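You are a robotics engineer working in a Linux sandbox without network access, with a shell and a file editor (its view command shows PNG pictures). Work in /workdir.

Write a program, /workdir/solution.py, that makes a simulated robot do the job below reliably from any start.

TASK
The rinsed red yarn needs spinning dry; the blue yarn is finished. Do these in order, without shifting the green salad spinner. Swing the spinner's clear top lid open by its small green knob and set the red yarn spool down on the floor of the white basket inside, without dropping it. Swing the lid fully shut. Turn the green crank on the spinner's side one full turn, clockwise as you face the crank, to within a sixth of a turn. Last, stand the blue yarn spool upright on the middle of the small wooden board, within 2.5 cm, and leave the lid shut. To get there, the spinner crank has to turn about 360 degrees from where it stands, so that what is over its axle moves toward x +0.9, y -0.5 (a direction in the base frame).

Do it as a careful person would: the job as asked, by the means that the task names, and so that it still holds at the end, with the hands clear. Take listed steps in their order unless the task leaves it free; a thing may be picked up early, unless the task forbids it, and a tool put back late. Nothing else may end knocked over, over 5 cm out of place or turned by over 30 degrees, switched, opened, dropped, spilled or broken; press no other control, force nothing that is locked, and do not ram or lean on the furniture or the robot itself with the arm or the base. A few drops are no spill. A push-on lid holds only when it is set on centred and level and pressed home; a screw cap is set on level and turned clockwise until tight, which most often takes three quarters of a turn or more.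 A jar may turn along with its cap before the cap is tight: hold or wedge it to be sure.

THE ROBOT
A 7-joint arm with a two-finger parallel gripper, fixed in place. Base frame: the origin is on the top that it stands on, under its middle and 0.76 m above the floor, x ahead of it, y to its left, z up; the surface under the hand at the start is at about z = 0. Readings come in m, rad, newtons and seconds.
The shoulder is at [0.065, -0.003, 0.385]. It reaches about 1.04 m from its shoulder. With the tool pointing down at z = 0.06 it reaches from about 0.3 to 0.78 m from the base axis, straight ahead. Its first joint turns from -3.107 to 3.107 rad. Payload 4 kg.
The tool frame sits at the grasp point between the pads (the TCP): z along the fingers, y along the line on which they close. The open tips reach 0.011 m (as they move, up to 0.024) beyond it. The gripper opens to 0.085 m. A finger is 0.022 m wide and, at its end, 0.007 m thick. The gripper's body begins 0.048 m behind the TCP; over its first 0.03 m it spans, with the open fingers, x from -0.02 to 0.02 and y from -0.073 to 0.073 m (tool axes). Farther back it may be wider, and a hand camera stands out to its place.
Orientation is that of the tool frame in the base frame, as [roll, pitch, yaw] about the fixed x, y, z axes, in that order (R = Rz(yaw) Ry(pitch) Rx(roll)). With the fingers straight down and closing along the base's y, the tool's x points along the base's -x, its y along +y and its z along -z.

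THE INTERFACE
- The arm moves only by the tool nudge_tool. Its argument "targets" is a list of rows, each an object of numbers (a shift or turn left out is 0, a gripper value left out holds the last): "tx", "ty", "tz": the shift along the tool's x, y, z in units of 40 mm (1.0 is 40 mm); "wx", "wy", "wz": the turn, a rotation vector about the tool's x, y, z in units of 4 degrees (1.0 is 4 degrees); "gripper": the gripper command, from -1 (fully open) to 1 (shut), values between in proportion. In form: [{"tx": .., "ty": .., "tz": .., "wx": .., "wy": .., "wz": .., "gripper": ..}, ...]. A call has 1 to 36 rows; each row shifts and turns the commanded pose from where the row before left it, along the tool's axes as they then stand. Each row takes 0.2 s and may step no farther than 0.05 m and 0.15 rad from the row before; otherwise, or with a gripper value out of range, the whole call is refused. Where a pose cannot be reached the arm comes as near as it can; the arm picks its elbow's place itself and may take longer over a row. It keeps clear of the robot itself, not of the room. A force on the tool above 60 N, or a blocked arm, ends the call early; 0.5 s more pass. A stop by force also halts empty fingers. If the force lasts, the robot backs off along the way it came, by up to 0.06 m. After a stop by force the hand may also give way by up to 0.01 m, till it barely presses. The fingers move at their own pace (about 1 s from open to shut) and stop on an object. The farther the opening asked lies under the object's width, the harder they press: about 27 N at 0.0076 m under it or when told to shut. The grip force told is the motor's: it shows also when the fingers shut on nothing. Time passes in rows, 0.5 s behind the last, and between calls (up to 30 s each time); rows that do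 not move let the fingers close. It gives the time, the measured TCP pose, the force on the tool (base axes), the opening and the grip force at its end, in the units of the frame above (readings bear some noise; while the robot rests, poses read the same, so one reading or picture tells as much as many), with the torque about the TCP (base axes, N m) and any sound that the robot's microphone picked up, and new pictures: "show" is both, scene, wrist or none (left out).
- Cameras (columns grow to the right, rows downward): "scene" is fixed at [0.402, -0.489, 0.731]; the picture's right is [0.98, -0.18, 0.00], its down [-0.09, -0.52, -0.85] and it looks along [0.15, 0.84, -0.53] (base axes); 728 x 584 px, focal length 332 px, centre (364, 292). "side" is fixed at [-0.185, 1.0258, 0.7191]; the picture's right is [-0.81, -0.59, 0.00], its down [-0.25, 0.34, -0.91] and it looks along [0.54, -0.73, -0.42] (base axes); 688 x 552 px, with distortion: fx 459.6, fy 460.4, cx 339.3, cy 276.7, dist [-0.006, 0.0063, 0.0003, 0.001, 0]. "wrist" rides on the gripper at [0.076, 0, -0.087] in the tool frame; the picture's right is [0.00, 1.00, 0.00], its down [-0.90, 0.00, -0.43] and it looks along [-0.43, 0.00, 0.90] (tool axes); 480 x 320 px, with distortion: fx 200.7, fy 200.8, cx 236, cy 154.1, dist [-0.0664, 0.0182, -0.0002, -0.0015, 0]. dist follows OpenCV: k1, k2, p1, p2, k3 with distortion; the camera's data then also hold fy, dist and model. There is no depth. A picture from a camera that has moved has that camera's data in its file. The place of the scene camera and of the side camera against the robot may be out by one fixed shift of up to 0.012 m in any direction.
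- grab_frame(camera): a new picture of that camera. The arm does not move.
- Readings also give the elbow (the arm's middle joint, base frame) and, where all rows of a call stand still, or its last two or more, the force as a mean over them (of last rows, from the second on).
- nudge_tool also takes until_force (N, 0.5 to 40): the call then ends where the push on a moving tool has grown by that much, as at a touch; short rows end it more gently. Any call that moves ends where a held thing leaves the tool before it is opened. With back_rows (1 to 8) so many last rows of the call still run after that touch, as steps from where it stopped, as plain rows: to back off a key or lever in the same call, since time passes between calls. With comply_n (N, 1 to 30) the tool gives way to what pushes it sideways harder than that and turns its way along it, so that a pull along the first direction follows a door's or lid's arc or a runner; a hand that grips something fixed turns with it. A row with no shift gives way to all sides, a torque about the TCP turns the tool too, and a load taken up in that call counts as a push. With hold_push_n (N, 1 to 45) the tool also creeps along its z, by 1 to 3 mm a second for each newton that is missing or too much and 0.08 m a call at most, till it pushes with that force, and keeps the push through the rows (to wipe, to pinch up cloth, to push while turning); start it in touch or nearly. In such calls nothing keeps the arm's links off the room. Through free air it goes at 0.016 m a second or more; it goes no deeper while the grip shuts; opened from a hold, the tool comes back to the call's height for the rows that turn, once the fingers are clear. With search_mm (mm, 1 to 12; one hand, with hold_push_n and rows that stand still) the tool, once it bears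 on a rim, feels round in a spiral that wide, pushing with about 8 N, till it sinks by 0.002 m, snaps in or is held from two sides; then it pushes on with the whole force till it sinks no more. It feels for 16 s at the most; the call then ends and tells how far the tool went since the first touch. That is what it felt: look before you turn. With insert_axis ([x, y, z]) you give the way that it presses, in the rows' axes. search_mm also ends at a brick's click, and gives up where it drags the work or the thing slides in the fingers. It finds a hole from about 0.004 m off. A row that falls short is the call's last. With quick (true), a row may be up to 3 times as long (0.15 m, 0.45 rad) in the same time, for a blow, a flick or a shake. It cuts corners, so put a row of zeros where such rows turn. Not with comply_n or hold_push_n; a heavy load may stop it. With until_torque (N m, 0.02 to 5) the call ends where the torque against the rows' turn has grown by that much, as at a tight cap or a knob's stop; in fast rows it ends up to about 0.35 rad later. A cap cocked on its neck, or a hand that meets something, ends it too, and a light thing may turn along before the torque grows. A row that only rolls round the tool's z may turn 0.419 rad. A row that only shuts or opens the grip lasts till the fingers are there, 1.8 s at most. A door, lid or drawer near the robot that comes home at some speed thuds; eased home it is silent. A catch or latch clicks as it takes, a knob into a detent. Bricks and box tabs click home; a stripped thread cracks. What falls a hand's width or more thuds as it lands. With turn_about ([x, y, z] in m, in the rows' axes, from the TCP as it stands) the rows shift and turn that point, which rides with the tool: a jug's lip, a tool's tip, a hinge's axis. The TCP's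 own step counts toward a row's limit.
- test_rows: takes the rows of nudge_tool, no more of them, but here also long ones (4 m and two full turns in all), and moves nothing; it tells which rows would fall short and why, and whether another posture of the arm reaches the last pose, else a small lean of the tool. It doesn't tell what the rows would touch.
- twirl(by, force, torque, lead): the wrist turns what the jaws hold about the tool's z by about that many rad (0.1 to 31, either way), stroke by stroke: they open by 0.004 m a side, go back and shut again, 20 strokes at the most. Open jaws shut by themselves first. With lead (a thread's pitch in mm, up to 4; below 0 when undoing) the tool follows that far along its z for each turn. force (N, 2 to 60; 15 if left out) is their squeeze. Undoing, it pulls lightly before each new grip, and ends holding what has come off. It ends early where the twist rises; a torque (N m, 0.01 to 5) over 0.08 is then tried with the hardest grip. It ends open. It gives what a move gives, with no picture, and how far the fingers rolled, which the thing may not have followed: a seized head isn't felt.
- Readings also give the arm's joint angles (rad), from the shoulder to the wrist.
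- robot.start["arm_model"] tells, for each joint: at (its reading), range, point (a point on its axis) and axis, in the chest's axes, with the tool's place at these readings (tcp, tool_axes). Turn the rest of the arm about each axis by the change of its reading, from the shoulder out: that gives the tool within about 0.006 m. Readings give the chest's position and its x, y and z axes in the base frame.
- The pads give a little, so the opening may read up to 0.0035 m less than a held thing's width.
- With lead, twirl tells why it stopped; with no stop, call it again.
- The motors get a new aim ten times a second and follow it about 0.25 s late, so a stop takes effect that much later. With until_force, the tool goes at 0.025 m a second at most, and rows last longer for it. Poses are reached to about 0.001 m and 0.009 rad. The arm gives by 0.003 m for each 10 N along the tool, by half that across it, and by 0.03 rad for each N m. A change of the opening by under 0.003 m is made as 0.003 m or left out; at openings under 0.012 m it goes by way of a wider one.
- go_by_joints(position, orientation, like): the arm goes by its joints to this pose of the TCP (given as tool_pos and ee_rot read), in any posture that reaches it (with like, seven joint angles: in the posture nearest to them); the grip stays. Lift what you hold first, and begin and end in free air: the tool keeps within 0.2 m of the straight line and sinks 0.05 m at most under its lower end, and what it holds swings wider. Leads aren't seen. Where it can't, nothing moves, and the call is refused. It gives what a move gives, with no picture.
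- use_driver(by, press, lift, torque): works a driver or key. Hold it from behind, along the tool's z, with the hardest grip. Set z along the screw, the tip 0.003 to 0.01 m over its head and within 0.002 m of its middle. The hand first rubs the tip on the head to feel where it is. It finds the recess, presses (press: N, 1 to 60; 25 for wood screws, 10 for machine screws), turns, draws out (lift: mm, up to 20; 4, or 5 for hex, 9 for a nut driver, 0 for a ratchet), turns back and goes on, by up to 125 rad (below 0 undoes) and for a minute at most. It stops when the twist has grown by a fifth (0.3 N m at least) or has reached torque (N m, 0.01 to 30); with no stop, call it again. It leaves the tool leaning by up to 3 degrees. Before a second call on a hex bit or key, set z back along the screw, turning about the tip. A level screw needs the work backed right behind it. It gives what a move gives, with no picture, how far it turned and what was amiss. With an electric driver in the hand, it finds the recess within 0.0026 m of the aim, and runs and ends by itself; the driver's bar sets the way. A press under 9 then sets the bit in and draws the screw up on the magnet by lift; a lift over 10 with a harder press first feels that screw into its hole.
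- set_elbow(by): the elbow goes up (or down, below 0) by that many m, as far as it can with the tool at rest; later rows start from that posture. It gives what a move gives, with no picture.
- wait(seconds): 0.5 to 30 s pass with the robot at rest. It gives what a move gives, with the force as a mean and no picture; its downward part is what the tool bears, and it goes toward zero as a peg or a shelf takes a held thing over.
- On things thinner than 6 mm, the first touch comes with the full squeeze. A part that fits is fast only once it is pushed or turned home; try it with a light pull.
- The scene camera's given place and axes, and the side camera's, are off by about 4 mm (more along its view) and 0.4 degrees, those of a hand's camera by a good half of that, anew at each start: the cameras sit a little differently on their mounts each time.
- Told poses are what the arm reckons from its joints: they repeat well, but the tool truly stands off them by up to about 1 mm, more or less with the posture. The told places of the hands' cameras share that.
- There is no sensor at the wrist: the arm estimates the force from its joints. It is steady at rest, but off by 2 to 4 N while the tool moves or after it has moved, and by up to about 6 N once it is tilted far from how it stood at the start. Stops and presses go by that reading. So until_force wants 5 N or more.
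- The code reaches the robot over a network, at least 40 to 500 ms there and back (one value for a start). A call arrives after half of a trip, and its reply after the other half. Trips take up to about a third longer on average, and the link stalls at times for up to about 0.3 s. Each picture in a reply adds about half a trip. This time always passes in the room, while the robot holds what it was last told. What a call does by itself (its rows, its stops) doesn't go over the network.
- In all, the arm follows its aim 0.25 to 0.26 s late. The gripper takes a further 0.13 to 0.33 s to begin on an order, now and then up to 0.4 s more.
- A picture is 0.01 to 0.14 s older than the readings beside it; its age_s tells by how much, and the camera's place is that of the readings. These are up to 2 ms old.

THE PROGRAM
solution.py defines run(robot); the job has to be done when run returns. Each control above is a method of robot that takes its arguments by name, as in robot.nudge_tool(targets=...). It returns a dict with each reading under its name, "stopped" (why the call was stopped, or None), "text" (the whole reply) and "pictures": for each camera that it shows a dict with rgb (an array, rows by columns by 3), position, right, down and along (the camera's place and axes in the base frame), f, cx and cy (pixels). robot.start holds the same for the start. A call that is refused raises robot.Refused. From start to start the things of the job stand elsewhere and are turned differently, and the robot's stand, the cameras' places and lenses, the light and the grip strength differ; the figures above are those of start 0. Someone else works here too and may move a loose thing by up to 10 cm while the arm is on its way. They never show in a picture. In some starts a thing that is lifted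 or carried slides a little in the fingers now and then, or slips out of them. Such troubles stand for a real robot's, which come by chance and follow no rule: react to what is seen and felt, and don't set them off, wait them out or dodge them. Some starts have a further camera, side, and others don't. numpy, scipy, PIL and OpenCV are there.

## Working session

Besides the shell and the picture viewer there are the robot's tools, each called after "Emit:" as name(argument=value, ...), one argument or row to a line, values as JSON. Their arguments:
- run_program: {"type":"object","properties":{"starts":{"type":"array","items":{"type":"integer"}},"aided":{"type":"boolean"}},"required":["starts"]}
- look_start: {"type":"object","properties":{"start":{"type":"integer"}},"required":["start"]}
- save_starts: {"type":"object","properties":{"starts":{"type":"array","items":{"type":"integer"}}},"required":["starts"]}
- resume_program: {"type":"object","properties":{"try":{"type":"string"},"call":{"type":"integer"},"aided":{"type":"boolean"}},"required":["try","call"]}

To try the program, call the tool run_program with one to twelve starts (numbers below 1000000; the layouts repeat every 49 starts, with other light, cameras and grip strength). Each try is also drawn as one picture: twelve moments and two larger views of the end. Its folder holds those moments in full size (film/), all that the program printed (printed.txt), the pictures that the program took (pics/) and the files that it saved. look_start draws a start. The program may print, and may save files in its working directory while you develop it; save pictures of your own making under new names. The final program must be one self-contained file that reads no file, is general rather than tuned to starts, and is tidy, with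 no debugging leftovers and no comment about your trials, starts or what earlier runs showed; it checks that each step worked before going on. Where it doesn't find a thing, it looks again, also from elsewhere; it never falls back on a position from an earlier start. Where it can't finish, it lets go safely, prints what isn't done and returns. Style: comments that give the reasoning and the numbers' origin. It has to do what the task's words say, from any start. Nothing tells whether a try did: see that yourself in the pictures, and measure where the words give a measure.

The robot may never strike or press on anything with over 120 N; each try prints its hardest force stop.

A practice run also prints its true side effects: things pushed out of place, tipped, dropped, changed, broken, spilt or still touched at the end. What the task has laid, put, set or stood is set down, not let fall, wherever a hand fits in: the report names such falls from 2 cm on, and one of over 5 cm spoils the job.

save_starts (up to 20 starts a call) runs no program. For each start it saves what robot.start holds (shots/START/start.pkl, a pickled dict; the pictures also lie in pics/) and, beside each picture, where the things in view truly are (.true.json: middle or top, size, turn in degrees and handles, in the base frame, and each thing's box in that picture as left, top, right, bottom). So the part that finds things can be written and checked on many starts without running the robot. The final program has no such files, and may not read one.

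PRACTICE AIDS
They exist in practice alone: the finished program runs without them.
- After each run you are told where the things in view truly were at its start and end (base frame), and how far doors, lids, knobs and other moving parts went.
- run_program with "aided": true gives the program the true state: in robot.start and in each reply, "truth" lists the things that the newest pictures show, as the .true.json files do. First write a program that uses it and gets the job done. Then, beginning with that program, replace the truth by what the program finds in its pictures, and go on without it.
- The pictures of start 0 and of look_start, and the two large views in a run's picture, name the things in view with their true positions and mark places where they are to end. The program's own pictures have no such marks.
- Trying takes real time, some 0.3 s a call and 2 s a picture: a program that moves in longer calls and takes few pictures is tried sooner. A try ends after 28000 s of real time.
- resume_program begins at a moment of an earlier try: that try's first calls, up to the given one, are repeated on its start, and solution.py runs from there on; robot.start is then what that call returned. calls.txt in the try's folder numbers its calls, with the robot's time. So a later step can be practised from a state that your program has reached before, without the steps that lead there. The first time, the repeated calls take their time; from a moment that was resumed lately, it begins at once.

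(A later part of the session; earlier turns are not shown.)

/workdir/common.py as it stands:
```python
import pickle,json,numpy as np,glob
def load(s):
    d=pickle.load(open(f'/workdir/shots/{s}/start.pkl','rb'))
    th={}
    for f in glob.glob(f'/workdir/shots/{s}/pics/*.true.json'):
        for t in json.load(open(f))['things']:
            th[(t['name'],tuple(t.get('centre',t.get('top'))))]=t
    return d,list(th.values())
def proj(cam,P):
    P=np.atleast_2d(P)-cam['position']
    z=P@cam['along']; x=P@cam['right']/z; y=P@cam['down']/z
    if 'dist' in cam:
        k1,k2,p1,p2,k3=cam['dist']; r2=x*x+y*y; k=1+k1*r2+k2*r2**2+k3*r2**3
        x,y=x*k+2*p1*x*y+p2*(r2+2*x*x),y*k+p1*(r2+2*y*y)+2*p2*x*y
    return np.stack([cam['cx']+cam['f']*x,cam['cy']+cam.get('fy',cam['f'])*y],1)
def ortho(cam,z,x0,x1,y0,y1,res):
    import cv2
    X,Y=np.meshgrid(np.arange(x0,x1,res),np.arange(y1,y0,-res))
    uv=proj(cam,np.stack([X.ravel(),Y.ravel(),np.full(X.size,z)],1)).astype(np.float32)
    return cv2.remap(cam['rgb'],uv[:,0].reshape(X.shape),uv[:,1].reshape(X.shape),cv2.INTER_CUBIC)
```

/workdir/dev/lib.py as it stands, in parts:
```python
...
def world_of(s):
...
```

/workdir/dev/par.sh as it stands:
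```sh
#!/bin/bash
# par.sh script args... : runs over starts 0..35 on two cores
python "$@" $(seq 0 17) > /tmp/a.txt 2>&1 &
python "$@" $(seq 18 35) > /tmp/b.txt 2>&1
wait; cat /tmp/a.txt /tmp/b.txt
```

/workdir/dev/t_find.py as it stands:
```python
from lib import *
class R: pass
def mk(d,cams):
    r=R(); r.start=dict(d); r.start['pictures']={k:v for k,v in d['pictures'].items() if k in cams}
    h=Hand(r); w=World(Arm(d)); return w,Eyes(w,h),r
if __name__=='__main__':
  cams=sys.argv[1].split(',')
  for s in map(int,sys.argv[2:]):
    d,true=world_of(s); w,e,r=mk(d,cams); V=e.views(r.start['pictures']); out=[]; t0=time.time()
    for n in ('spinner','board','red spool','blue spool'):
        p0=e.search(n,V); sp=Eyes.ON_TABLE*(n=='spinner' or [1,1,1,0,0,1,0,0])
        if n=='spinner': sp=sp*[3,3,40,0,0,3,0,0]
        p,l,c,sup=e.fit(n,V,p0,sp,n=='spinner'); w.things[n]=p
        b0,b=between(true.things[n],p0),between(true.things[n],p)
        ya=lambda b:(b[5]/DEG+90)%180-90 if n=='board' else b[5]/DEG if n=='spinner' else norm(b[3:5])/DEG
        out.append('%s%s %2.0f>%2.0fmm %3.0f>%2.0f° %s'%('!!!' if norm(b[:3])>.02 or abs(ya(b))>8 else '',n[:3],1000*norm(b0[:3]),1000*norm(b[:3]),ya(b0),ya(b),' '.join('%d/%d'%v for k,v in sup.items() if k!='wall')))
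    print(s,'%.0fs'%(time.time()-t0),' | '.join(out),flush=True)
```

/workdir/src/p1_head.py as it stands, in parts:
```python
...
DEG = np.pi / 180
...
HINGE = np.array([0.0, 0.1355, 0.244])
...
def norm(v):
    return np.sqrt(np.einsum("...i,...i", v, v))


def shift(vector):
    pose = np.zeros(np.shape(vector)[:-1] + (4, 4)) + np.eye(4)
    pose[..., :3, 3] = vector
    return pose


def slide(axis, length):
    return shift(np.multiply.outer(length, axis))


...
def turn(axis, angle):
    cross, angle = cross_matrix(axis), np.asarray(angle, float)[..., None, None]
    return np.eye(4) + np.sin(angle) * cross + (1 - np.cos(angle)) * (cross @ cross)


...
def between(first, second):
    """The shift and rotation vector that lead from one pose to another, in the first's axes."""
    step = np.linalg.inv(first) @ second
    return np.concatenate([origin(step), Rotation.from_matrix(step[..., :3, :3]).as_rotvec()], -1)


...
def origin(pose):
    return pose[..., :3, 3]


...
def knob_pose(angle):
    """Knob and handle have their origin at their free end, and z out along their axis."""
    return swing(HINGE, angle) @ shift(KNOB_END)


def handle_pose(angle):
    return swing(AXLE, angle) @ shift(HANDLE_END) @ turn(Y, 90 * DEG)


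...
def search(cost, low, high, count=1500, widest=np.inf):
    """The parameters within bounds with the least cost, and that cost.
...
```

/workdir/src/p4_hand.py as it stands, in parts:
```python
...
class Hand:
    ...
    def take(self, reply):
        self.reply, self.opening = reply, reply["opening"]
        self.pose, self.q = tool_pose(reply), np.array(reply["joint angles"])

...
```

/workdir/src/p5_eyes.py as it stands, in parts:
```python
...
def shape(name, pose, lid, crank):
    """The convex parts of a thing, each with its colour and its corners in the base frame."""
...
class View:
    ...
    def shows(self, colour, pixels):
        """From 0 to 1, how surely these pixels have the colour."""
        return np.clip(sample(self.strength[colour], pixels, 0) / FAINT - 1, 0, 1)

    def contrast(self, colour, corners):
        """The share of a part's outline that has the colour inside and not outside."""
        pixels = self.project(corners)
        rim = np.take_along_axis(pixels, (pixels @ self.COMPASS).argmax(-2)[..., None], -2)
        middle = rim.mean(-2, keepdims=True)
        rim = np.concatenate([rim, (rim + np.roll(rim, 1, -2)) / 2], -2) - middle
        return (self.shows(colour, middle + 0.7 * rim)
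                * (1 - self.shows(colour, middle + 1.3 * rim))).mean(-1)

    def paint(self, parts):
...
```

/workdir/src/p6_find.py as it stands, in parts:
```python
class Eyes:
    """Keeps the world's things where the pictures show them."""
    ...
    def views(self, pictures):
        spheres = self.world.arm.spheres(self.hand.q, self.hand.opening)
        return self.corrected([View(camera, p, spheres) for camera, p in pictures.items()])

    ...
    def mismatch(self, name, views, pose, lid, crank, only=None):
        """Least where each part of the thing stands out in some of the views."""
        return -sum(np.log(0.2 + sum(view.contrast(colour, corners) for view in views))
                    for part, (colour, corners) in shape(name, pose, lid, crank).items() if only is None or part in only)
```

```bash
cd /workdir && cat > /tmp/t.py <<'EOF'
import sys; sys.path.insert(0,'/workdir/dev')
from t_find import *
import lib
_s=lib.search; log=[]
def sr(*a,**k):
    r=_s(*a,**k); log.append(r); return r
lib.search=sr
for s in range(36):
    d,true=world_of(s); w,e,r=mk(d,['scene','wrist']); V=e.views(r.start['pictures']); log.clear()
    p0=e.search('spinner',V)
    p,l,c,sup=e.fit('spinner',V,true.spinner,Eyes.ON_TABLE*[3,3,40,0,0,3,0,0],True)
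    print(s,'stage1 err',(log[0][0][:3]-origin(true.spinner)),'%.2f true %.2f'%(log[0][1],e.mismatch('spinner',V,p,0,0,('bowl','wall'))),'| stage2 %.2f true %.2f'%(log[1][1],e.mismatch('spinner',V,p,0,0)),[np.round([v.contrast(c,k) for c,k in shape('spinner',p,0,0).values()],1) for v in V],flush=True)
EOF
python /tmp/t.py
```

```text
0 stage1 err [ 0.018  0.022 -0.039] -0.41 true 0.26 | stage2 -1.79 true -1.61 [array([0.3, 0.8, 0.9, 0.6, 1. , 1. ], dtype=float32), array([0. , 0.4, 0. , 0.5, 1. , 0.8], dtype=float32)]
1 stage1 err [-0.022 -0.031  0.01 ] -0.55 true -0.24 | stage2 -3.15 true -3.06 [array([0.4, 0.9, 1. , 0.8, 0.9, 1. ], dtype=float32), array([0. , 0.9, 0.9, 0.9, 0.9, 0.9], dtype=float32)]
2 stage1 err [-0.039  0.013  0.016] -0.66 true 0.41 | stage2 -2.25 true -2.28 [array([0. , 1. , 0.9, 0.8, 1. , 1. ], dtype=float32), array([0.1, 0.8, 0.9, 0.7, 0.9, 0.9], dtype=float32)]
3 stage1 err [-0.03   0.088  0.181] 0.02 true 0.96 | stage2 2.84 true -1.54 [array([0.2, 0.3, 0.9, 0.3, 0.9, 1. ], dtype=float32), array([0. , 0.3, 0.9, 0.8, 0.9, 0.9], dtype=float32)]
4 stage1 err [-0.024 -0.042  0.032] -0.77 true -0.25 | stage2 -2.30 true -2.67 [array([0.4, 0.9, 1. , 0.5, 1. , 1. ], dtype=float32), array([0.1, 0.8, 1. , 0.8, 0.6, 0.7], dtype=float32)]
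5 stage1 err [-0.018 -0.063  0.045] -0.84 true 0.03 | stage2 -1.74 true -2.45 [array([0.3, 0.9, 1. , 0.5, 0.8, 0.9], dtype=float32), array([0. , 0.8, 0.7, 0.8, 0.9, 1. ], dtype=float32)]
6 stage1 err [-0.004  0.031 -0.049] -0.52 true 0.25 | stage2 1.08 true 1.27 [array([0.3, 1. , 0.4, 0.2, 1. , 1. ], dtype=float32), array([0.1, 0. , 0. , 0. , 0. , 0. ], dtype=float32)]
7 stage1 err [-0.022 -0.059  0.034] -0.73 true 0.05 | stage2 -0.08 true 1.04 [array([0.3, 0.9, 0.4, 0. , 1. , 0.6], dtype=float32), array([0. , 0.8, 0.5, 0. , 0.9, 0. ], dtype=float32)]
8 stage1 err [ 0.041 -0.01  -0.104] -0.21 true 0.18 | stage2 1.90 true -0.84 [array([0.4, 1. , 0.4, 0.8, 1. , 1. ], dtype=float32), array([0.1, 0. , 0. , 0.8, 0. , 0.8], dtype=float32)]
9 stage1 err [-0.002 -0.065  0.029] -0.85 true -0.34 | stage2 -2.78 true -2.43 [array([0.3, 0.9, 0.4, 0.8, 1. , 1. ], dtype=float32), array([0.2, 0.9, 0.4, 0.9, 0.9, 0.9], dtype=float32)]
10 stage1 err [-0.02  -0.046  0.02 ] -0.83 true -0.01 | stage2 -0.45 true -0.41 [array([0.3, 1. , 0.5, 0.5, 0.9, 1. ], dtype=float32), array([0. , 0.8, 0. , 0.2, 0.9, 0. ], dtype=float32)]
11 stage1 err [-0.029  0.013 -0.019] -0.38 true 0.06 | stage2 -1.27 true -1.35 [array([0.4, 0.9, 0.4, 0.7, 1. , 1. ], dtype=float32), array([0. , 0.6, 0.9, 0.1, 1. , 0. ], dtype=float32)]
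12 stage1 err [-0.028 -0.003 -0.014] -0.31 true 0.16 | stage2 -0.51 true -0.27 [array([0.4, 0.7, 0.1, 0.3, 1. , 0.8], dtype=float32), array([0. , 0.5, 1. , 0. , 0.8, 0. ], dtype=float32)]
13 stage1 err [-0.021 -0.016 -0.003] -0.81 true -0.18 | stage2 -1.71 true -2.08 [array([0.2, 0.8, 0.9, 0.3, 0.8, 0.9], dtype=float32), array([0.2, 0.8, 0.5, 0.5, 0.9, 1. ], dtype=float32)]
14 stage1 err [-0.058  0.016  0.051] -0.65 true -0.37 | stage2 -0.73 true -1.77 [array([0.3, 0.9, 0.3, 0.8, 1. , 1. ], dtype=float32), array([0.3, 0.7, 0.4, 0.1, 0.8, 0.9], dtype=float32)]
15 stage1 err [-0.035 -0.004  0.023] -0.33 true 0.42 | stage2 -1.04 true -0.81 [array([0.3, 0.5, 0.9, 0.2, 0.9, 0.9], dtype=float32), array([0.1, 0.3, 0.9, 0.3, 0. , 0.9], dtype=float32)]
16 stage1 err [-0.05  -0.016  0.043] -0.77 true -0.24 | stage2 -2.60 true -2.45 [array([0.5, 1. , 1. , 0.3, 0.8, 0.9], dtype=float32), array([0. , 0.7, 0.9, 0.6, 0.9, 0.9], dtype=float32)]
17 stage1 err [-0.031 -0.021 -0.005] -0.55 true 0.08 | stage2 1.97 true 2.22 [array([0.3, 0.8, 0.5, 0. , 1. , 0. ], dtype=float32), array([0. , 0.8, 0.6, 0. , 1. , 0. ], dtype=float32)]
18 stage1 err [-0.035  0.006  0.007] -0.48 true 0.39 | stage2 -2.28 true -1.91 [array([0.2, 0.8, 0.9, 0.6, 1. , 1. ], dtype=float32), array([0. , 0.6, 0.9, 0.3, 1. , 0.8], dtype=float32)]
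19 stage1 err [0.005 0.037 0.004] -0.34 true 0.05 | stage2 -0.94 true -0.74 [array([0.5, 0.6, 1. , 0.2, 0.7, 0.8], dtype=float32), array([0. , 0.6, 1. , 0.1, 0.9, 0.3], dtype=float32)]
20 stage1 err [-0.019  0.028  0.048] -0.26 true 0.31 | stage2 -0.70 true -1.37 [array([0.3, 0.6, 0.9, 0.5, 1. , 1. ], dtype=float32), array([0. , 0.6, 0.9, 0. , 1. , 0.5], dtype=float32)]
21 stage1 err [ 0.01   0.017 -0.053] -0.50 true 0.11 | stage2 1.74 true 1.29 [array([0.3, 0.4, 0.5, 0. , 1. , 0. ], dtype=float32), array([0.2, 0.6, 0.9, 0. , 0. , 0.6], dtype=float32)]
22 stage1 err [-0.021  0.038  0.029] -0.30 true 0.36 | stage2 -1.47 true -1.40 [array([0.3, 0.5, 0.9, 0.7, 0.9, 1. ], dtype=float32), array([0.1, 0.5, 0.7, 0. , 0.9, 0.5], dtype=float32)]
23 stage1 err [0.023 0.04  0.014] -0.14 true 0.61 | stage2 -1.01 true -1.01 [array([0.1, 0.8, 0.5, 0.7, 0.9, 1. ], dtype=float32), array([0. , 0.8, 1. , 0. , 1. , 0.4], dtype=float32)]
24 stage1 err [-0.013 -0.043  0.023] -0.69 true -0.05 | stage2 -2.91 true -2.78 [array([0.3, 0.8, 1. , 0.6, 1. , 1. ], dtype=float32), array([0. , 0.9, 0.9, 0.8, 0.9, 0.9], dtype=float32)]
25 stage1 err [-0.022 -0.043  0.006] -0.77 true -0.28 | stage2 -2.36 true -2.55 [array([0.4, 0.8, 1. , 0.5, 0.7, 0.9], dtype=float32), array([0.2, 0.6, 0.8, 0.5, 0.9, 0.9], dtype=float32)]
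26 stage1 err [-0.003 -0.042  0.006] -0.82 true -0.15 | stage2 -2.03 true -2.31 [array([0.4, 0.9, 1. , 0.7, 0.7, 0.9], dtype=float32), array([0. , 0.6, 0.6, 0.5, 0.7, 0.9], dtype=float32)]
27 stage1 err [ 0.498 -1.052  0.47 ] 0.11 true 0.67 | stage2 3.79 true -1.78 [array([0.3, 0.4, 0.9, 0.6, 0.9, 0.9], dtype=float32), array([0. , 0.4, 1. , 0.7, 1. , 0.6], dtype=float32)]
28 stage1 err [-0.08   0.183  0.219] -0.14 true 0.62 | stage2 2.28 true 1.83 [array([0.3, 0.5, 0.9, 0.2, 1. , 0. ], dtype=float32), array([0. , 0.4, 0.8, 0. , 1. , 0. ], dtype=float32)]
29 stage1 err [-0.023  0.026 -0.008] -0.30 true 0.22 | stage2 -0.72 true -0.48 [array([0.4, 0.7, 0.5, 0.3, 1. , 1. ], dtype=float32), array([0. , 0.5, 0.4, 0. , 0.9, 0.5], dtype=float32)]
30 stage1 err [ 0.023 -0.039 -0.053] -0.08 true 0.51 | stage2 -0.63 true -1.87 [array([0.3, 0.2, 1. , 0.8, 0.8, 1. ], dtype=float32), array([0.2, 0.4, 0.6, 0.5, 0.9, 0.8], dtype=float32)]
31 stage1 err [ 0.001 -0.037  0.018] -0.08 true 0.38 | stage2 -1.48 true -1.56 [array([0.3, 0.6, 0.4, 0.8, 1. , 1. ], dtype=float32), array([0. , 0.5, 0.6, 0.4, 1. , 0.8], dtype=float32)]
32 stage1 err [-0.023 -0.012 -0.007] -0.30 true 0.37 | stage2 -0.95 true -1.03 [array([0.2, 0.5, 0.4, 0.7, 1. , 1. ], dtype=float32), array([0. , 1. , 0.9, 0.1, 1. , 0.1], dtype=float32)]
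33 stage1 err [0.027 0.021 0.016] -0.20 true 1.08 | stage2 0.37 true 0.30 [array([0.1, 0.7, 0.5, 0.7, 0.9, 1. ], dtype=float32), array([0. , 0.5, 0. , 0. , 0.9, 0.6], dtype=float32)]
34 stage1 err [ 0.006 -0.03  -0.064] -0.33 true 0.45 | stage2 -0.86 true -0.82 [array([0.3, 0.3, 1. , 0.8, 0.6, 1. ], dtype=float32), array([0. , 0.8, 0.5, 0. , 0.8, 0.1], dtype=float32)]
35 stage1 err [-0.036 -0.048  0.029] -0.46 true -0.30 | stage2 -1.99 true -1.65 [array([0.5, 0.9, 1. , 0.2, 0.9, 0.6], dtype=float32), array([0. , 0.8, 1. , 0.2, 1. , 0.6], dtype=float32)]
```

```bash
cd /workdir && python - <<'EOF'
f='/workdir/src/p5_eyes.py'; s=open(f).read()
s=s.replace('''        return (self.shows(colour, middle + 0.7 * rim)
                * (1 - self.shows(colour, middle + 1.3 * rim))).mean(-1)
''','''        # Big parts are probed 0.015 from their outline, small ones by a third of their size.
        step = min(0.3, 0.018 / norm(corners - corners.mean(-2, keepdims=True)).max()) * rim
        return (self.shows(colour, middle + rim - step)
                * (1 - self.shows(colour, middle + rim + step))).mean(-1)
''')
open(f,'w').write(s)
EOF
export OMP_NUM_THREADS=1 OPENBLAS_NUM_THREADS=1; sed -i 's/for s in range(36):/for s in map(int,sys.argv[1:]):/' /tmp/t.py; dev/par.sh /tmp/t.py | sed 's/, dtype=float32//g; s/array//g'
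```

```text
0 stage1 err [ 0.008  0.005 -0.003] -0.10 true 0.14 | stage2 -1.92 true -1.73 [([0.3, 0.6, 0.9, 0.6, 1. , 1. ]), ([0.3, 0.4, 0. , 0.5, 1. , 0.8])]
1 stage1 err [-0.007 -0.015  0.019] -0.35 true 0.11 | stage2 -2.81 true -2.70 [([0.3, 0.7, 1. , 0.8, 0.9, 1. ]), ([0. , 0.8, 0.9, 0.9, 0.9, 0.9])]
2 stage1 err [-0.029 -0.002  0.046] -0.48 true -0.11 | stage2 -2.61 true -2.80 [([0.2, 0.7, 0.9, 0.8, 1. , 1. ]), ([0.3, 0.7, 0.9, 0.7, 0.9, 0.9])]
3 stage1 err [0.009 0.024 0.035] 0.42 true 0.68 | stage2 0.12 true -1.82 [([0.4, 0.3, 0.9, 0.3, 0.9, 1. ]), ([0. , 0.3, 0.9, 0.8, 0.9, 0.9])]
4 stage1 err [-0.021 -0.017  0.019] -0.60 true -0.31 | stage2 -2.35 true -2.72 [([0.4, 0.7, 1. , 0.5, 1. , 1. ]), ([0.2, 0.9, 1. , 0.8, 0.6, 0.7])]
5 stage1 err [-0.022 -0.045  0.056] -0.77 true -0.29 | stage2 -2.05 true -2.77 [([0.4, 0.8, 1. , 0.5, 0.8, 0.9]), ([0.2, 0.7, 0.7, 0.8, 0.9, 1. ])]
6 stage1 err [ 0.012  0.026 -0.03 ] -0.21 true 0.20 | stage2 0.98 true 1.22 [([0.4, 0.8, 0.4, 0.2, 1. , 1. ]), ([0.1, 0.1, 0. , 0. , 0. , 0. ])]
7 stage1 err [-0.011 -0.031  0.027] -0.66 true -0.42 | stage2 0.49 true 0.57 [([0.4, 0.9, 0.4, 0. , 1. , 0.6]), ([0.2, 0.8, 0.5, 0. , 0.9, 0. ])]
8 stage1 err [-0.036  0.002  0.049] -0.02 true 0.20 | stage2 -0.50 true -0.81 [([0.4, 0.9, 0.4, 0.8, 1. , 1. ]), ([0.1, 0. , 0. , 0.8, 0. , 0.8])]
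9 stage1 err [-0.013 -0.043  0.028] -0.84 true -0.20 | stage2 -2.76 true -2.29 [([0.4, 0.7, 0.4, 0.8, 1. , 1. ]), ([0.2, 0.6, 0.4, 0.9, 0.9, 0.9])]
10 stage1 err [-0.012 -0.013  0.027] -0.68 true -0.40 | stage2 -0.72 true -0.80 [([0.4, 0.8, 0.5, 0.5, 0.9, 1. ]), ([0.2, 0.8, 0. , 0.2, 0.9, 0. ])]
11 stage1 err [-0.014  0.013  0.004] -0.23 true -0.05 | stage2 -1.20 true -1.47 [([0.4, 0.6, 0.4, 0.7, 1. , 1. ]), ([0.3, 0.5, 0.9, 0.1, 1. , 0. ])]
12 stage1 err [-0.009 -0.002  0.011] -0.28 true 0.00 | stage2 -0.84 true -0.42 [([0.4, 0.6, 0.1, 0.3, 1. , 0.8]), ([0.1, 0.5, 1. , 0. , 0.8, 0. ])]
13 stage1 err [-0.015  0.008  0.012] -0.72 true -0.48 | stage2 -2.02 true -2.38 [([0.4, 0.9, 0.9, 0.3, 0.8, 0.9]), ([0.4, 0.7, 0.5, 0.5, 0.9, 1. ])]
14 stage1 err [-0.014 -0.004  0.016] -0.31 true -0.21 | stage2 -0.57 true -1.61 [([0.3, 0.7, 0.3, 0.8, 1. , 1. ]), ([0.3, 0.6, 0.4, 0.1, 0.8, 0.9])]
15 stage1 err [-0.016  0.029  0.052] -0.19 true 0.13 | stage2 -1.49 true -1.09 [([0.4, 0.5, 0.9, 0.2, 0.9, 0.9]), ([0.3, 0.3, 0.9, 0.3, 0. , 0.9])]
16 stage1 err [-0.017 -0.017  0.017] -0.70 true -0.31 | stage2 -2.75 true -2.53 [([0.5, 0.9, 1. , 0.3, 0.8, 0.9]), ([0.1, 0.7, 0.9, 0.6, 0.9, 0.9])]
17 stage1 err [-0.011 -0.019  0.022] -0.55 true -0.13 | stage2 1.72 true 2.01 [([0.4, 0.8, 0.5, 0. , 1. , 0. ]), ([0. , 0.9, 0.6, 0. , 1. , 0. ])]
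18 stage1 err [-0.005  0.015  0.022] -0.30 true -0.14 | stage2 -2.43 true -2.44 [([0.4, 0.6, 0.9, 0.6, 1. , 1. ]), ([0.2, 0.7, 0.9, 0.3, 1. , 0.8])]
19 stage1 err [-0.004  0.013  0.01 ] -0.07 true 0.26 | stage2 -0.74 true -0.53 [([0.3, 0.5, 1. , 0.2, 0.7, 0.8]), ([0. , 0.6, 1. , 0.1, 0.9, 0.3])]
20 stage1 err [-0.021  0.01   0.052] -0.11 true 0.32 | stage2 -0.73 true -1.36 [([0.3, 0.4, 0.9, 0.5, 1. , 1. ]), ([0.1, 0.6, 0.9, 0. , 1. , 0.5])]
21 stage1 err [-0.002 -0.008 -0.035] -0.24 true 0.18 | stage2 1.05 true 1.37 [([0.3, 0.3, 0.5, 0. , 1. , 0. ]), ([0.3, 0.5, 0.9, 0. , 0. , 0.6])]
22 stage1 err [0.003 0.022 0.004] -0.08 true 0.26 | stage2 -1.45 true -1.50 [([0.4, 0.5, 0.9, 0.7, 0.9, 1. ]), ([0.2, 0.3, 0.7, 0. , 0.9, 0.5])]
23 stage1 err [-0.005  0.007  0.008] -0.20 true 0.09 | stage2 -1.38 true -1.53 [([0.3, 0.8, 0.5, 0.7, 0.9, 1. ]), ([0. , 0.8, 1. , 0. , 1. , 0.4])]
24 stage1 err [-0.019 -0.029  0.04 ] -0.58 true -0.22 | stage2 -2.98 true -2.96 [([0.4, 0.8, 1. , 0.6, 1. , 1. ]), ([0.1, 0.8, 0.9, 0.8, 0.9, 0.9])]
25 stage1 err [-0.016 -0.016  0.01 ] -0.60 true -0.17 | stage2 -2.32 true -2.43 [([0.4, 0.6, 1. , 0.5, 0.7, 0.9]), ([0.3, 0.5, 0.8, 0.5, 0.9, 0.9])]
26 stage1 err [-0.018 -0.019  0.022] -0.65 true -0.09 | stage2 -2.05 true -2.25 [([0.3, 0.7, 1. , 0.7, 0.7, 0.9]), ([0.2, 0.6, 0.6, 0.5, 0.7, 0.9])]
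27 stage1 err [ 0.006  0.005 -0.   ] 0.30 true 0.49 | stage2 -1.91 true -1.95 [([0.4, 0.2, 0.9, 0.6, 0.9, 0.9]), ([0. , 0.5, 1. , 0.7, 1. , 0.6])]
28 stage1 err [-0.004  0.031  0.046] 0.13 true 0.39 | stage2 1.62 true 1.60 [([0.3, 0.3, 0.9, 0.2, 1. , 0. ]), ([0.2, 0.4, 0.8, 0. , 1. , 0. ])]
29 stage1 err [-0.004  0.006  0.013] 0.02 true 0.34 | stage2 -0.62 true -0.36 [([0.4, 0.5, 0.5, 0.3, 1. , 1. ]), ([0.2, 0.3, 0.4, 0. , 0.9, 0.5])]
30 stage1 err [-0.013  0.015  0.053] 0.13 true 0.61 | stage2 -1.08 true -1.77 [([0.5, 0.2, 1. , 0.8, 0.8, 1. ]), ([0.2, 0.2, 0.6, 0.5, 0.9, 0.8])]
31 stage1 err [-0.003 -0.012  0.023] -0.05 true 0.48 | stage2 -1.55 true -1.46 [([0.3, 0.4, 0.4, 0.8, 1. , 1. ]), ([0. , 0.5, 0.6, 0.4, 1. , 0.8])]
32 stage1 err [-0.002 -0.007  0.018] -0.21 true 0.03 | stage2 -1.33 true -1.37 [([0.3, 0.4, 0.4, 0.7, 1. , 1. ]), ([0.1, 0.9, 0.9, 0.1, 1. , 0.1])]
33 stage1 err [0.003 0.012 0.02 ] 0.14 true 0.34 | stage2 -0.28 true -0.44 [([0.3, 0.7, 0.5, 0.7, 0.9, 1. ]), ([0.1, 0.4, 0. , 0. , 0.9, 0.6])]
34 stage1 err [-0.004 -0.004  0.005] -0.16 true -0.00 | stage2 -1.06 true -1.28 [([0.4, 0.2, 1. , 0.8, 0.6, 1. ]), ([0.3, 0.7, 0.5, 0. , 0.8, 0.1])]
35 stage1 err [-0.019 -0.042  0.03 ] -0.23 true -0.08 | stage2 -1.82 true -1.43 [([0.4, 0.8, 1. , 0.2, 0.9, 0.6]), ([0. , 0.8, 1. , 0.2, 1. , 0.6])]
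```

```bash
cd /workdir && cat > dev/replay.py <<'EOF'
from t_find import *
import pickle, os
from PIL import Image
def shots(run):
    L=pickle.load(open(f'/workdir/runs/{run}/shots.pkl','rb')); F=sorted(glob.glob(f'/workdir/runs/{run}/pics/*.png'))
    for k in ('scene','side','wrist'):
        f=[x for x in F if x.endswith(k+'.png')]; p=[r['pictures'][k] for n,t,r in L if k in r['pictures']]
        for a,b in zip(f,p): b['rgb']=np.array(Image.open(a).convert('RGB')); b['file']=a
    return L
def true_spinner(th):
    lid=[t for t in th if t['name']=='spinner lid']; cr=[t for t in th if t['name']=='spinner crank']
    if not(lid and cr): return None
    lid,cr=lid[0],cr[0]; la,ca=lid['now']*DEG,cr['now']*DEG
    A=np.array([HINGE,origin(knob_pose(la)@slide(Z,-.012)),[.142,0,0],origin(handle_pose(ca)@slide(Z,-.0295))])[:,:2]@[1,1j]
    B=np.array([lid['pivot'],lid['handles'][0],cr['pivot'],cr['handles'][0]])[:,:2]@[1,1j]
    yaw=np.angle(((B-B.mean())*(A-A.mean()).conj()).sum()); o=B.mean()-np.exp(1j*yaw)*A.mean()
    return shift([o.real,o.imag,lid['pivot'][2]-.244])@turn(Z,yaw),la,ca
def fmt(sup): return ' '.join('%s %d/%d'%(k[:2],*v) for k,v in sup.items() if k!='wall')
if __name__=='__main__':
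  for run in sys.argv[1:]:
    L=shots(run); w,e,r=mk(L[0][2],['scene','wrist']); V=e.views(r.start['pictures'])
    def views(rep): e.hand.take(rep); return e.views(rep['pictures'])
    for n,t,rep in L:
        if t=='survey': V+=views(rep)
    T=true_spinner(L[0][2]['truth'])[0]
    p0=e.search('spinner',V); p,l,c,sup=e.fit('spinner',V,p0,Eyes.ON_TABLE*[3,3,40,0,0,3,0,0],True); w.things['spinner']=p
    U=np.r_[[1000]*3,[1/DEG]*3]
    print(run,(between(T,p0)*U).round(1),(between(T,p)*U).round(1),fmt(sup),{k:(v*U).round(2) for k,v in e.errors.items()})
    for n in ('board','red spool','blue spool'):
        p,l,c,sup=e.fit(n,V,e.search(n,V),Eyes.ON_TABLE*[1,1,1,0,0,1,0,0]); w.things[n]=p
        print('   ',n,min(norm(origin(p)[:2]-t['centre'][:2]) for t in L[0][2]['truth'] if 'centre' in t).round(4),fmt(sup))
    del w.things['red spool']
    for n,t,rep in L:
        if 'lid' in t or 'crank' in t:
            tr=true_spinner(rep['truth'])
            if tr is None: continue
            w.lid,w.crank=tr[1]+.01,tr[2]-.02
            p,l,c,sup=e.fit('spinner',views(rep),w.spinner,Eyes.ON_TABLE); w.things['spinner']=p
            part=(lambda p,l,c:p@knob_pose(l)) if 'lid' in t else (lambda p,l,c:p@handle_pose(c))
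            print('   ',t,list(rep['pictures']),(between(tr[0],p)*U).round(1)[[0,1,2,5]],'lid %.1f crank %.1f'%((l-tr[1])/DEG,(c-tr[2])/DEG),'part',(between(part(*tr),part(p,l,c))*U)[:3].round(1),fmt(sup))
EOF
export OMP_NUM_THREADS=1 OPENBLAS_NUM_THREADS=1; python dev/replay.py 009_start1 009_start10 009_start23 009_start31
```

```text
009_start1 [4.2 5.6 3.3 0.  0.  0.2] [ 1.4  1.5  0.3  0.   0.  -0.1] bo 37/37 hi 147/170 ge 40/58 kn 92/92 ha 73/75 {'scene': array([ 1.05,  5.53,  1.92,  0.03, -0.16,  0.04]), 'wrist': array([ 2.87,  1.27, -3.8 ,  0.11,  0.43,  0.16])}
    board 0.0019 bo 126/126
    red spool 0.0034 to 89/91 fo 3/3 ya 45/48
    blue spool 0.0024 to 81/85 fo 14/15 ya 57/68
    lid hover ['wrist'] [-1.1  1.5  0.3  0.5] lid 0.3 crank -1.1 part [-0.3  1.7  1.5] bo 0/0 hi 0/0 ge 0/0 kn 34/36 ha 0/0
    lid after ['wrist'] [ 4.9  3.  -0.3  1.6] lid 0.5 crank -1.1 part [0.1 0.5 4.8] bo 0/0 hi 0/0 ge 0/0 kn 36/36 ha 0/0
    lid after ['scene'] [ 0.6  1.9 -0.1 -0.3] lid -0.4 crank 0.2 part [ 1.6 -0.2  0.3] bo 37/37 hi 27/27 ge 15/17 kn 6/6 ha 22/22
    lid hover ['wrist'] [ 1.3  2.2 -0.9 -0. ] lid 0.2 crank -1.1 part [1.4 1.  3.1] bo 0/0 hi 0/0 ge 0/0 kn 36/36 ha 0/0
    lid after ['wrist'] [ 1.4  0.6 -1.  -0.7] lid -0.1 crank -1.1 part [ 0.3  0.5 -1.4] bo 0/0 hi 0/0 ge 0/0 kn 36/36 ha 0/0
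    lid after ['scene'] [1.8 3.2 1.2 0.1] lid -0.2 crank 0.4 part [1.9 3.1 0.3] bo 37/37 hi 27/27 ge 15/17 kn 12/12 ha 22/22
    crank hover ['wrist'] [0.2 1.2 2.1 0.1] lid 0.6 crank 0.4 part [-2.1  1.1  0.2] bo 5/8 hi 0/12 ge 0/1 kn 0/0 ha 59/59
    crank hover ['wrist'] [ 0.6  1.1  1.3 -0.1] lid 0.6 crank 1.8 part [-1.5 -2.5  0.6] bo 9/15 hi 0/37 ge 6/13 kn 0/0 ha 41/41
    crank hover ['wrist'] [ 1.2 -2.6  1.2  0.3] lid 0.6 crank 1.9 part [ 1.9 -3.   1.5] bo 4/9 hi 0/19 ge 4/16 kn 0/0 ha 20/25
    crank hover ['wrist'] [ 0.8 -1.4  0.5 -0.3] lid 0.6 crank 2.6 part [ 1.6 -0.9  0.6] bo 15/21 hi 0/14 ge 6/15 kn 0/0 ha 48/48
    crank hover ['wrist'] [ 0.7 -0.3  0.5  1.3] lid 0.6 crank -3.9 part [2.  0.4 0.2] bo 20/21 hi 0/10 ge 1/3 kn 0/0 ha 53/55
    crank hover ['wrist'] [ 1.7 -0.7  0.7 -0.4] lid 0.6 crank -1.7 part [-1.9  3.6  2.2] bo 8/25 hi 0/9 ge 0/0 kn 0/0 ha 50/52
    crank hover ['wrist'] [ 0.5  2.   4.6 -0.7] lid 0.6 crank 1.6 part [-2.8  1.9  1.2] bo 6/13 hi 0/19 ge 9/10 kn 0/0 ha 50/54
    crank after ['scene'] [2.  3.5 1.7 0.1] lid -0.3 crank 0.5 part [-1.3  3.5  2. ] bo 37/37 hi 27/27 ge 15/16 kn 12/12 ha 22/22
009_start10 [ 3.1 -1.3  9.1  0.   0.  -0.9] [ 0.6 -2.4 -0.5  0.   0.  -0.1] bo 47/47 hi 110/145 ge 10/15 kn 92/92 ha 14/14 {'scene': array([-2.17,  5.17,  9.43, -0.29, -0.02,  0.31]), 'wrist': array([-0.98, -1.7 ,  0.21, -0.23,  0.09,  0.09])}
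    board 0.0028 bo 203/209
    red spool 0.0018 to 65/95 fo 4/4 ya 45/46
    blue spool 0.0022 to 89/89 fo 0/2 ya 41/58
    lid hover ['wrist'] [ 0.7 -1.5 -0.6 -0.1] lid -0.4 crank -1.1 part [ 0.6 -1.8 -2.4] bo 0/0 hi 40/72 ge 0/0 kn 32/32 ha 0/0
    lid after ['wrist'] [ 0.3 -2.4 -0.4 -0.2] lid 0.2 crank -1.5 part [ 1.1  0.6 -1.8] bo 0/0 hi 42/42 ge 15/37 kn 34/34 ha 15/17
    lid after ['scene'] [ 0.2 -2.3 -0.3 -0.6] lid 0.8 crank -1.5 part [2.1 0.8 0.9] bo 30/30 hi 13/21 ge 8/15 kn 9/12 ha 14/14
    lid hover ['wrist'] [ 0.1 -2.5 -0.2 -0.3] lid -0.0 crank -1.0 part [ 0.9  0.3 -2.6] bo 0/0 hi 46/48 ge 10/33 kn 34/34 ha 23/26
    lid after ['wrist'] [ 1.  -1.5 -0.4 -0. ] lid 0.3 crank -1.1 part [ 0.9 -1.3  0.6] bo 0/0 hi 42/72 ge 0/0 kn 33/33 ha 0/0
    lid after ['scene'] [ 0.6 -2.7 -0.4  0.2] lid 0.3 crank 1.1 part [ 0.9 -2.5  0.8] bo 31/31 hi 0/2 ge 10/15 kn 10/10 ha 14/14
    crank hover ['wrist'] [ 0.3 -5.1 -0.4 -0.6] lid 0.6 crank -4.6 part [ 0.1 -2.2  0.3] bo 4/8 hi 0/0 ge 0/0 kn 0/0 ha 60/60
    crank hover ['wrist'] [-0.2 -6.5 -0.2  1.4] lid 0.6 crank 0.5 part [ 1.1 -1.4  0.9] bo 3/6 hi 1/32 ge 2/4 kn 0/0 ha 57/57
009_start23 [ 1.1 -3.1 -0.5  0.   0.  -0.7] [-0.6 -2.2 -2.   0.   0.   0. ] bo 17/18 hi 122/170 ge 45/72 kn 103/103 ha 57/64 {'scene': array([-0.99,  6.07,  8.18,  0.02,  0.68,  0.1 ]), 'wrist': array([-0.91, -1.08,  0.64, -0.45,  0.23, -0.27])}
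    board 0.0065 bo 142/171
    red spool 0.002 to 74/74 fo 0/0 ya 45/47
    blue spool 0.0021 to 64/66 fo 0/0 ya 52/57
    lid hover ['wrist'] [-2.5 -3.2 -0.5  0.1] lid 0.4 crank -1.1 part [-2.3 -3.   1. ] bo 0/0 hi 7/18 ge 0/27 kn 38/38 ha 0/0
    lid after ['wrist'] [-1.3 -2.1 -0.6 -0.3] lid -0.5 crank -2.7 part [-0.5  0.4 -4. ] bo 0/0 hi 11/11 ge 0/19 kn 37/37 ha 15/17
    lid after ['scene'] [-0.7 -3.6 -0.6 -0.4] lid 0.1 crank -2.1 part [ 0.3  0.8 -3.2] bo 18/18 hi 17/27 ge 15/21 kn 17/17 ha 26/26
    lid hover ['wrist'] [ 6.9 -6.5 -0.6  3. ] lid 1.4 crank -1.1 part [-2.4  1.7 -1.2] bo 0/0 hi 0/0 ge 0/0 kn 37/37 ha 0/0
    lid after ['wrist'] [-4.6 -0.6 -0.7  2.5] lid -0.4 crank -1.1 part [-0.8 -0.8 -2.2] bo 0/0 hi 0/0 ge 0/0 kn 38/38 ha 0/0
    lid after ['scene'] [-0.4 -2.8 -0.9 -0. ] lid -0.2 crank -0.5 part [-0.5 -2.9 -1.6] bo 17/18 hi 17/27 ge 13/23 kn 17/17 ha 26/26
    crank hover ['wrist'] [-0.7 -1.1 -1.  -0. ] lid 0.6 crank -0.0 part [ 1.  -1.2 -0.7] bo 4/10 hi 0/26 ge 0/2 kn 0/0 ha 60/60
    crank hover ['wrist'] [ 2.  -0.9  1.  -0.6] lid 0.6 crank -0.6 part [ 1.2 -2.4  1.6] bo 29/43 hi 1/38 ge 11/14 kn 0/0 ha 23/23
    crank hover ['wrist'] [ 1.3 -1.3 -0.4  1.5] lid 0.6 crank -1.1 part [-4.5  1.2  3. ] bo 42/72 hi 9/34 ge 0/0 kn 0/2 ha 0/0
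    crank hover ['wrist'] [ 0.8 -1.5 -1.6 -0.7] lid 0.6 crank 2.3 part [0.3 1.8 0.5] bo 26/28 hi 3/33 ge 1/6 kn 0/0 ha 42/42
    crank hover ['wrist'] [-0.3 -0.1 -2.   0.9] lid 0.6 crank -2.9 part [-0.6 -0.5 -0.7] bo 27/42 hi 8/20 ge 0/0 kn 0/0 ha 51/53
    crank hover ['wrist'] [-0.2 -0.6 -2.1  0.5] lid 0.6 crank -1.1 part [ 0.4 -1.2 -0.7] bo 4/20 hi 5/9 ge 0/0 kn 0/0 ha 60/60
009_start31 [ 2.8  2.1  6.8  0.   0.  -0.7] [-0.4  1.5 -1.   0.   0.   0. ] bo 32/32 hi 130/167 ge 48/82 kn 92/101 ha 84/90 {'scene': array([-2.78,  9.35,  4.87,  0.01,  1.02,  0.18]), 'wrist': array([ 0.27,  1.5 ,  3.27,  0.11, -0.03,  0.13])}
    board 0.0011 bo 111/127
    red spool 0.0011 to 72/72 fo 2/2 ya 47/60
    blue spool 0.0038 to 67/67 fo 3/5 ya 27/48
    lid hover ['wrist'] [-1.6  1.1 -1.   0.6] lid -0.6 crank -1.1 part [-0.7  0.8 -3.3] bo 0/0 hi 0/0 ge 0/0 kn 33/33 ha 0/0
    lid after ['wrist'] [-1.3  2.9 -1.1 -0.7] lid -0.6 crank -1.1 part [0.7 0.9 0.4] bo 0/0 hi 28/33 ge 0/0 kn 40/41 ha 0/2
    lid after ['scene'] [-1.   1.8 -1.3 -1.2] lid 0.0 crank -3.3 part [2.2 1.4 1.9] bo 32/32 hi 14/24 ge 14/18 kn 12/12 ha 21/21
    lid hover ['wrist'] [ 5.3  1.5 -0.1  1.5] lid -0.0 crank -1.1 part [1.1 0.1 1.4] bo 0/0 hi 33/34 ge 0/0 kn 40/40 ha 0/0
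    lid after ['wrist'] [ 0.2  2.2 -0.6 -0.4] lid -0.7 crank -1.1 part [-0.4  1.8 -3.4] bo 0/0 hi 45/71 ge 0/0 kn 37/37 ha 0/0
    lid after ['scene'] [ 0.9  1.2 -0.7 -0.3] lid 0.6 crank -0.8 part [0.4 1.5 1.6] bo 26/28 hi 3/3 ge 0/0 kn 0/0 ha 20/21
    crank hover ['wrist'] [-1.   3.9 -0.6  0.1] lid 0.6 crank 2.4 part [ 0.6  1.4 -1. ] bo 9/12 hi 0/0 ge 0/0 kn 0/0 ha 50/50
    crank hover ['wrist'] [ 2.2  1.8  2.9 -0.8] lid -0.6 crank -2.5 part [-0.3 -0.5  1.4] bo 35/46 hi 1/37 ge 14/16 kn 6/12 ha 8/10
    crank hover ['wrist'] [ 4.2 -1.4  2.   0.4] lid 0.6 crank -1.3 part [ 1.  -0.3  4.6] bo 36/36 hi 0/34 ge 8/9 kn 0/0 ha 16/19
    crank hover ['wrist'] [ 2.3  0.9  0.1 -0.9] lid 0.6 crank 1.7 part [0.2 0.5 2.3] bo 31/32 hi 3/31 ge 5/10 kn 0/0 ha 45/45
    crank hover ['wrist'] [ 2.5  1.3  0.5 -0.5] lid 0.6 crank -0.7 part [-0.4  1.6  3. ] bo 25/53 hi 3/21 ge 0/0 kn 0/0 ha 36/36
    crank hover ['wrist'] [ 1.1  3.1  3.2 -0.9] lid 0.6 crank 2.0 part [-1.7  0.5  1.9] bo 9/14 hi 0/9 ge 18/24 kn 0/0 ha 35/36
    crank after ['scene'] [-0.   0.9 -0.5 -0.2] lid -0.3 crank -0.9 part [ 0.5  1.3 -0. ] bo 34/34 hi 13/24 ge 12/18 kn 14/14 ha 18/18
```

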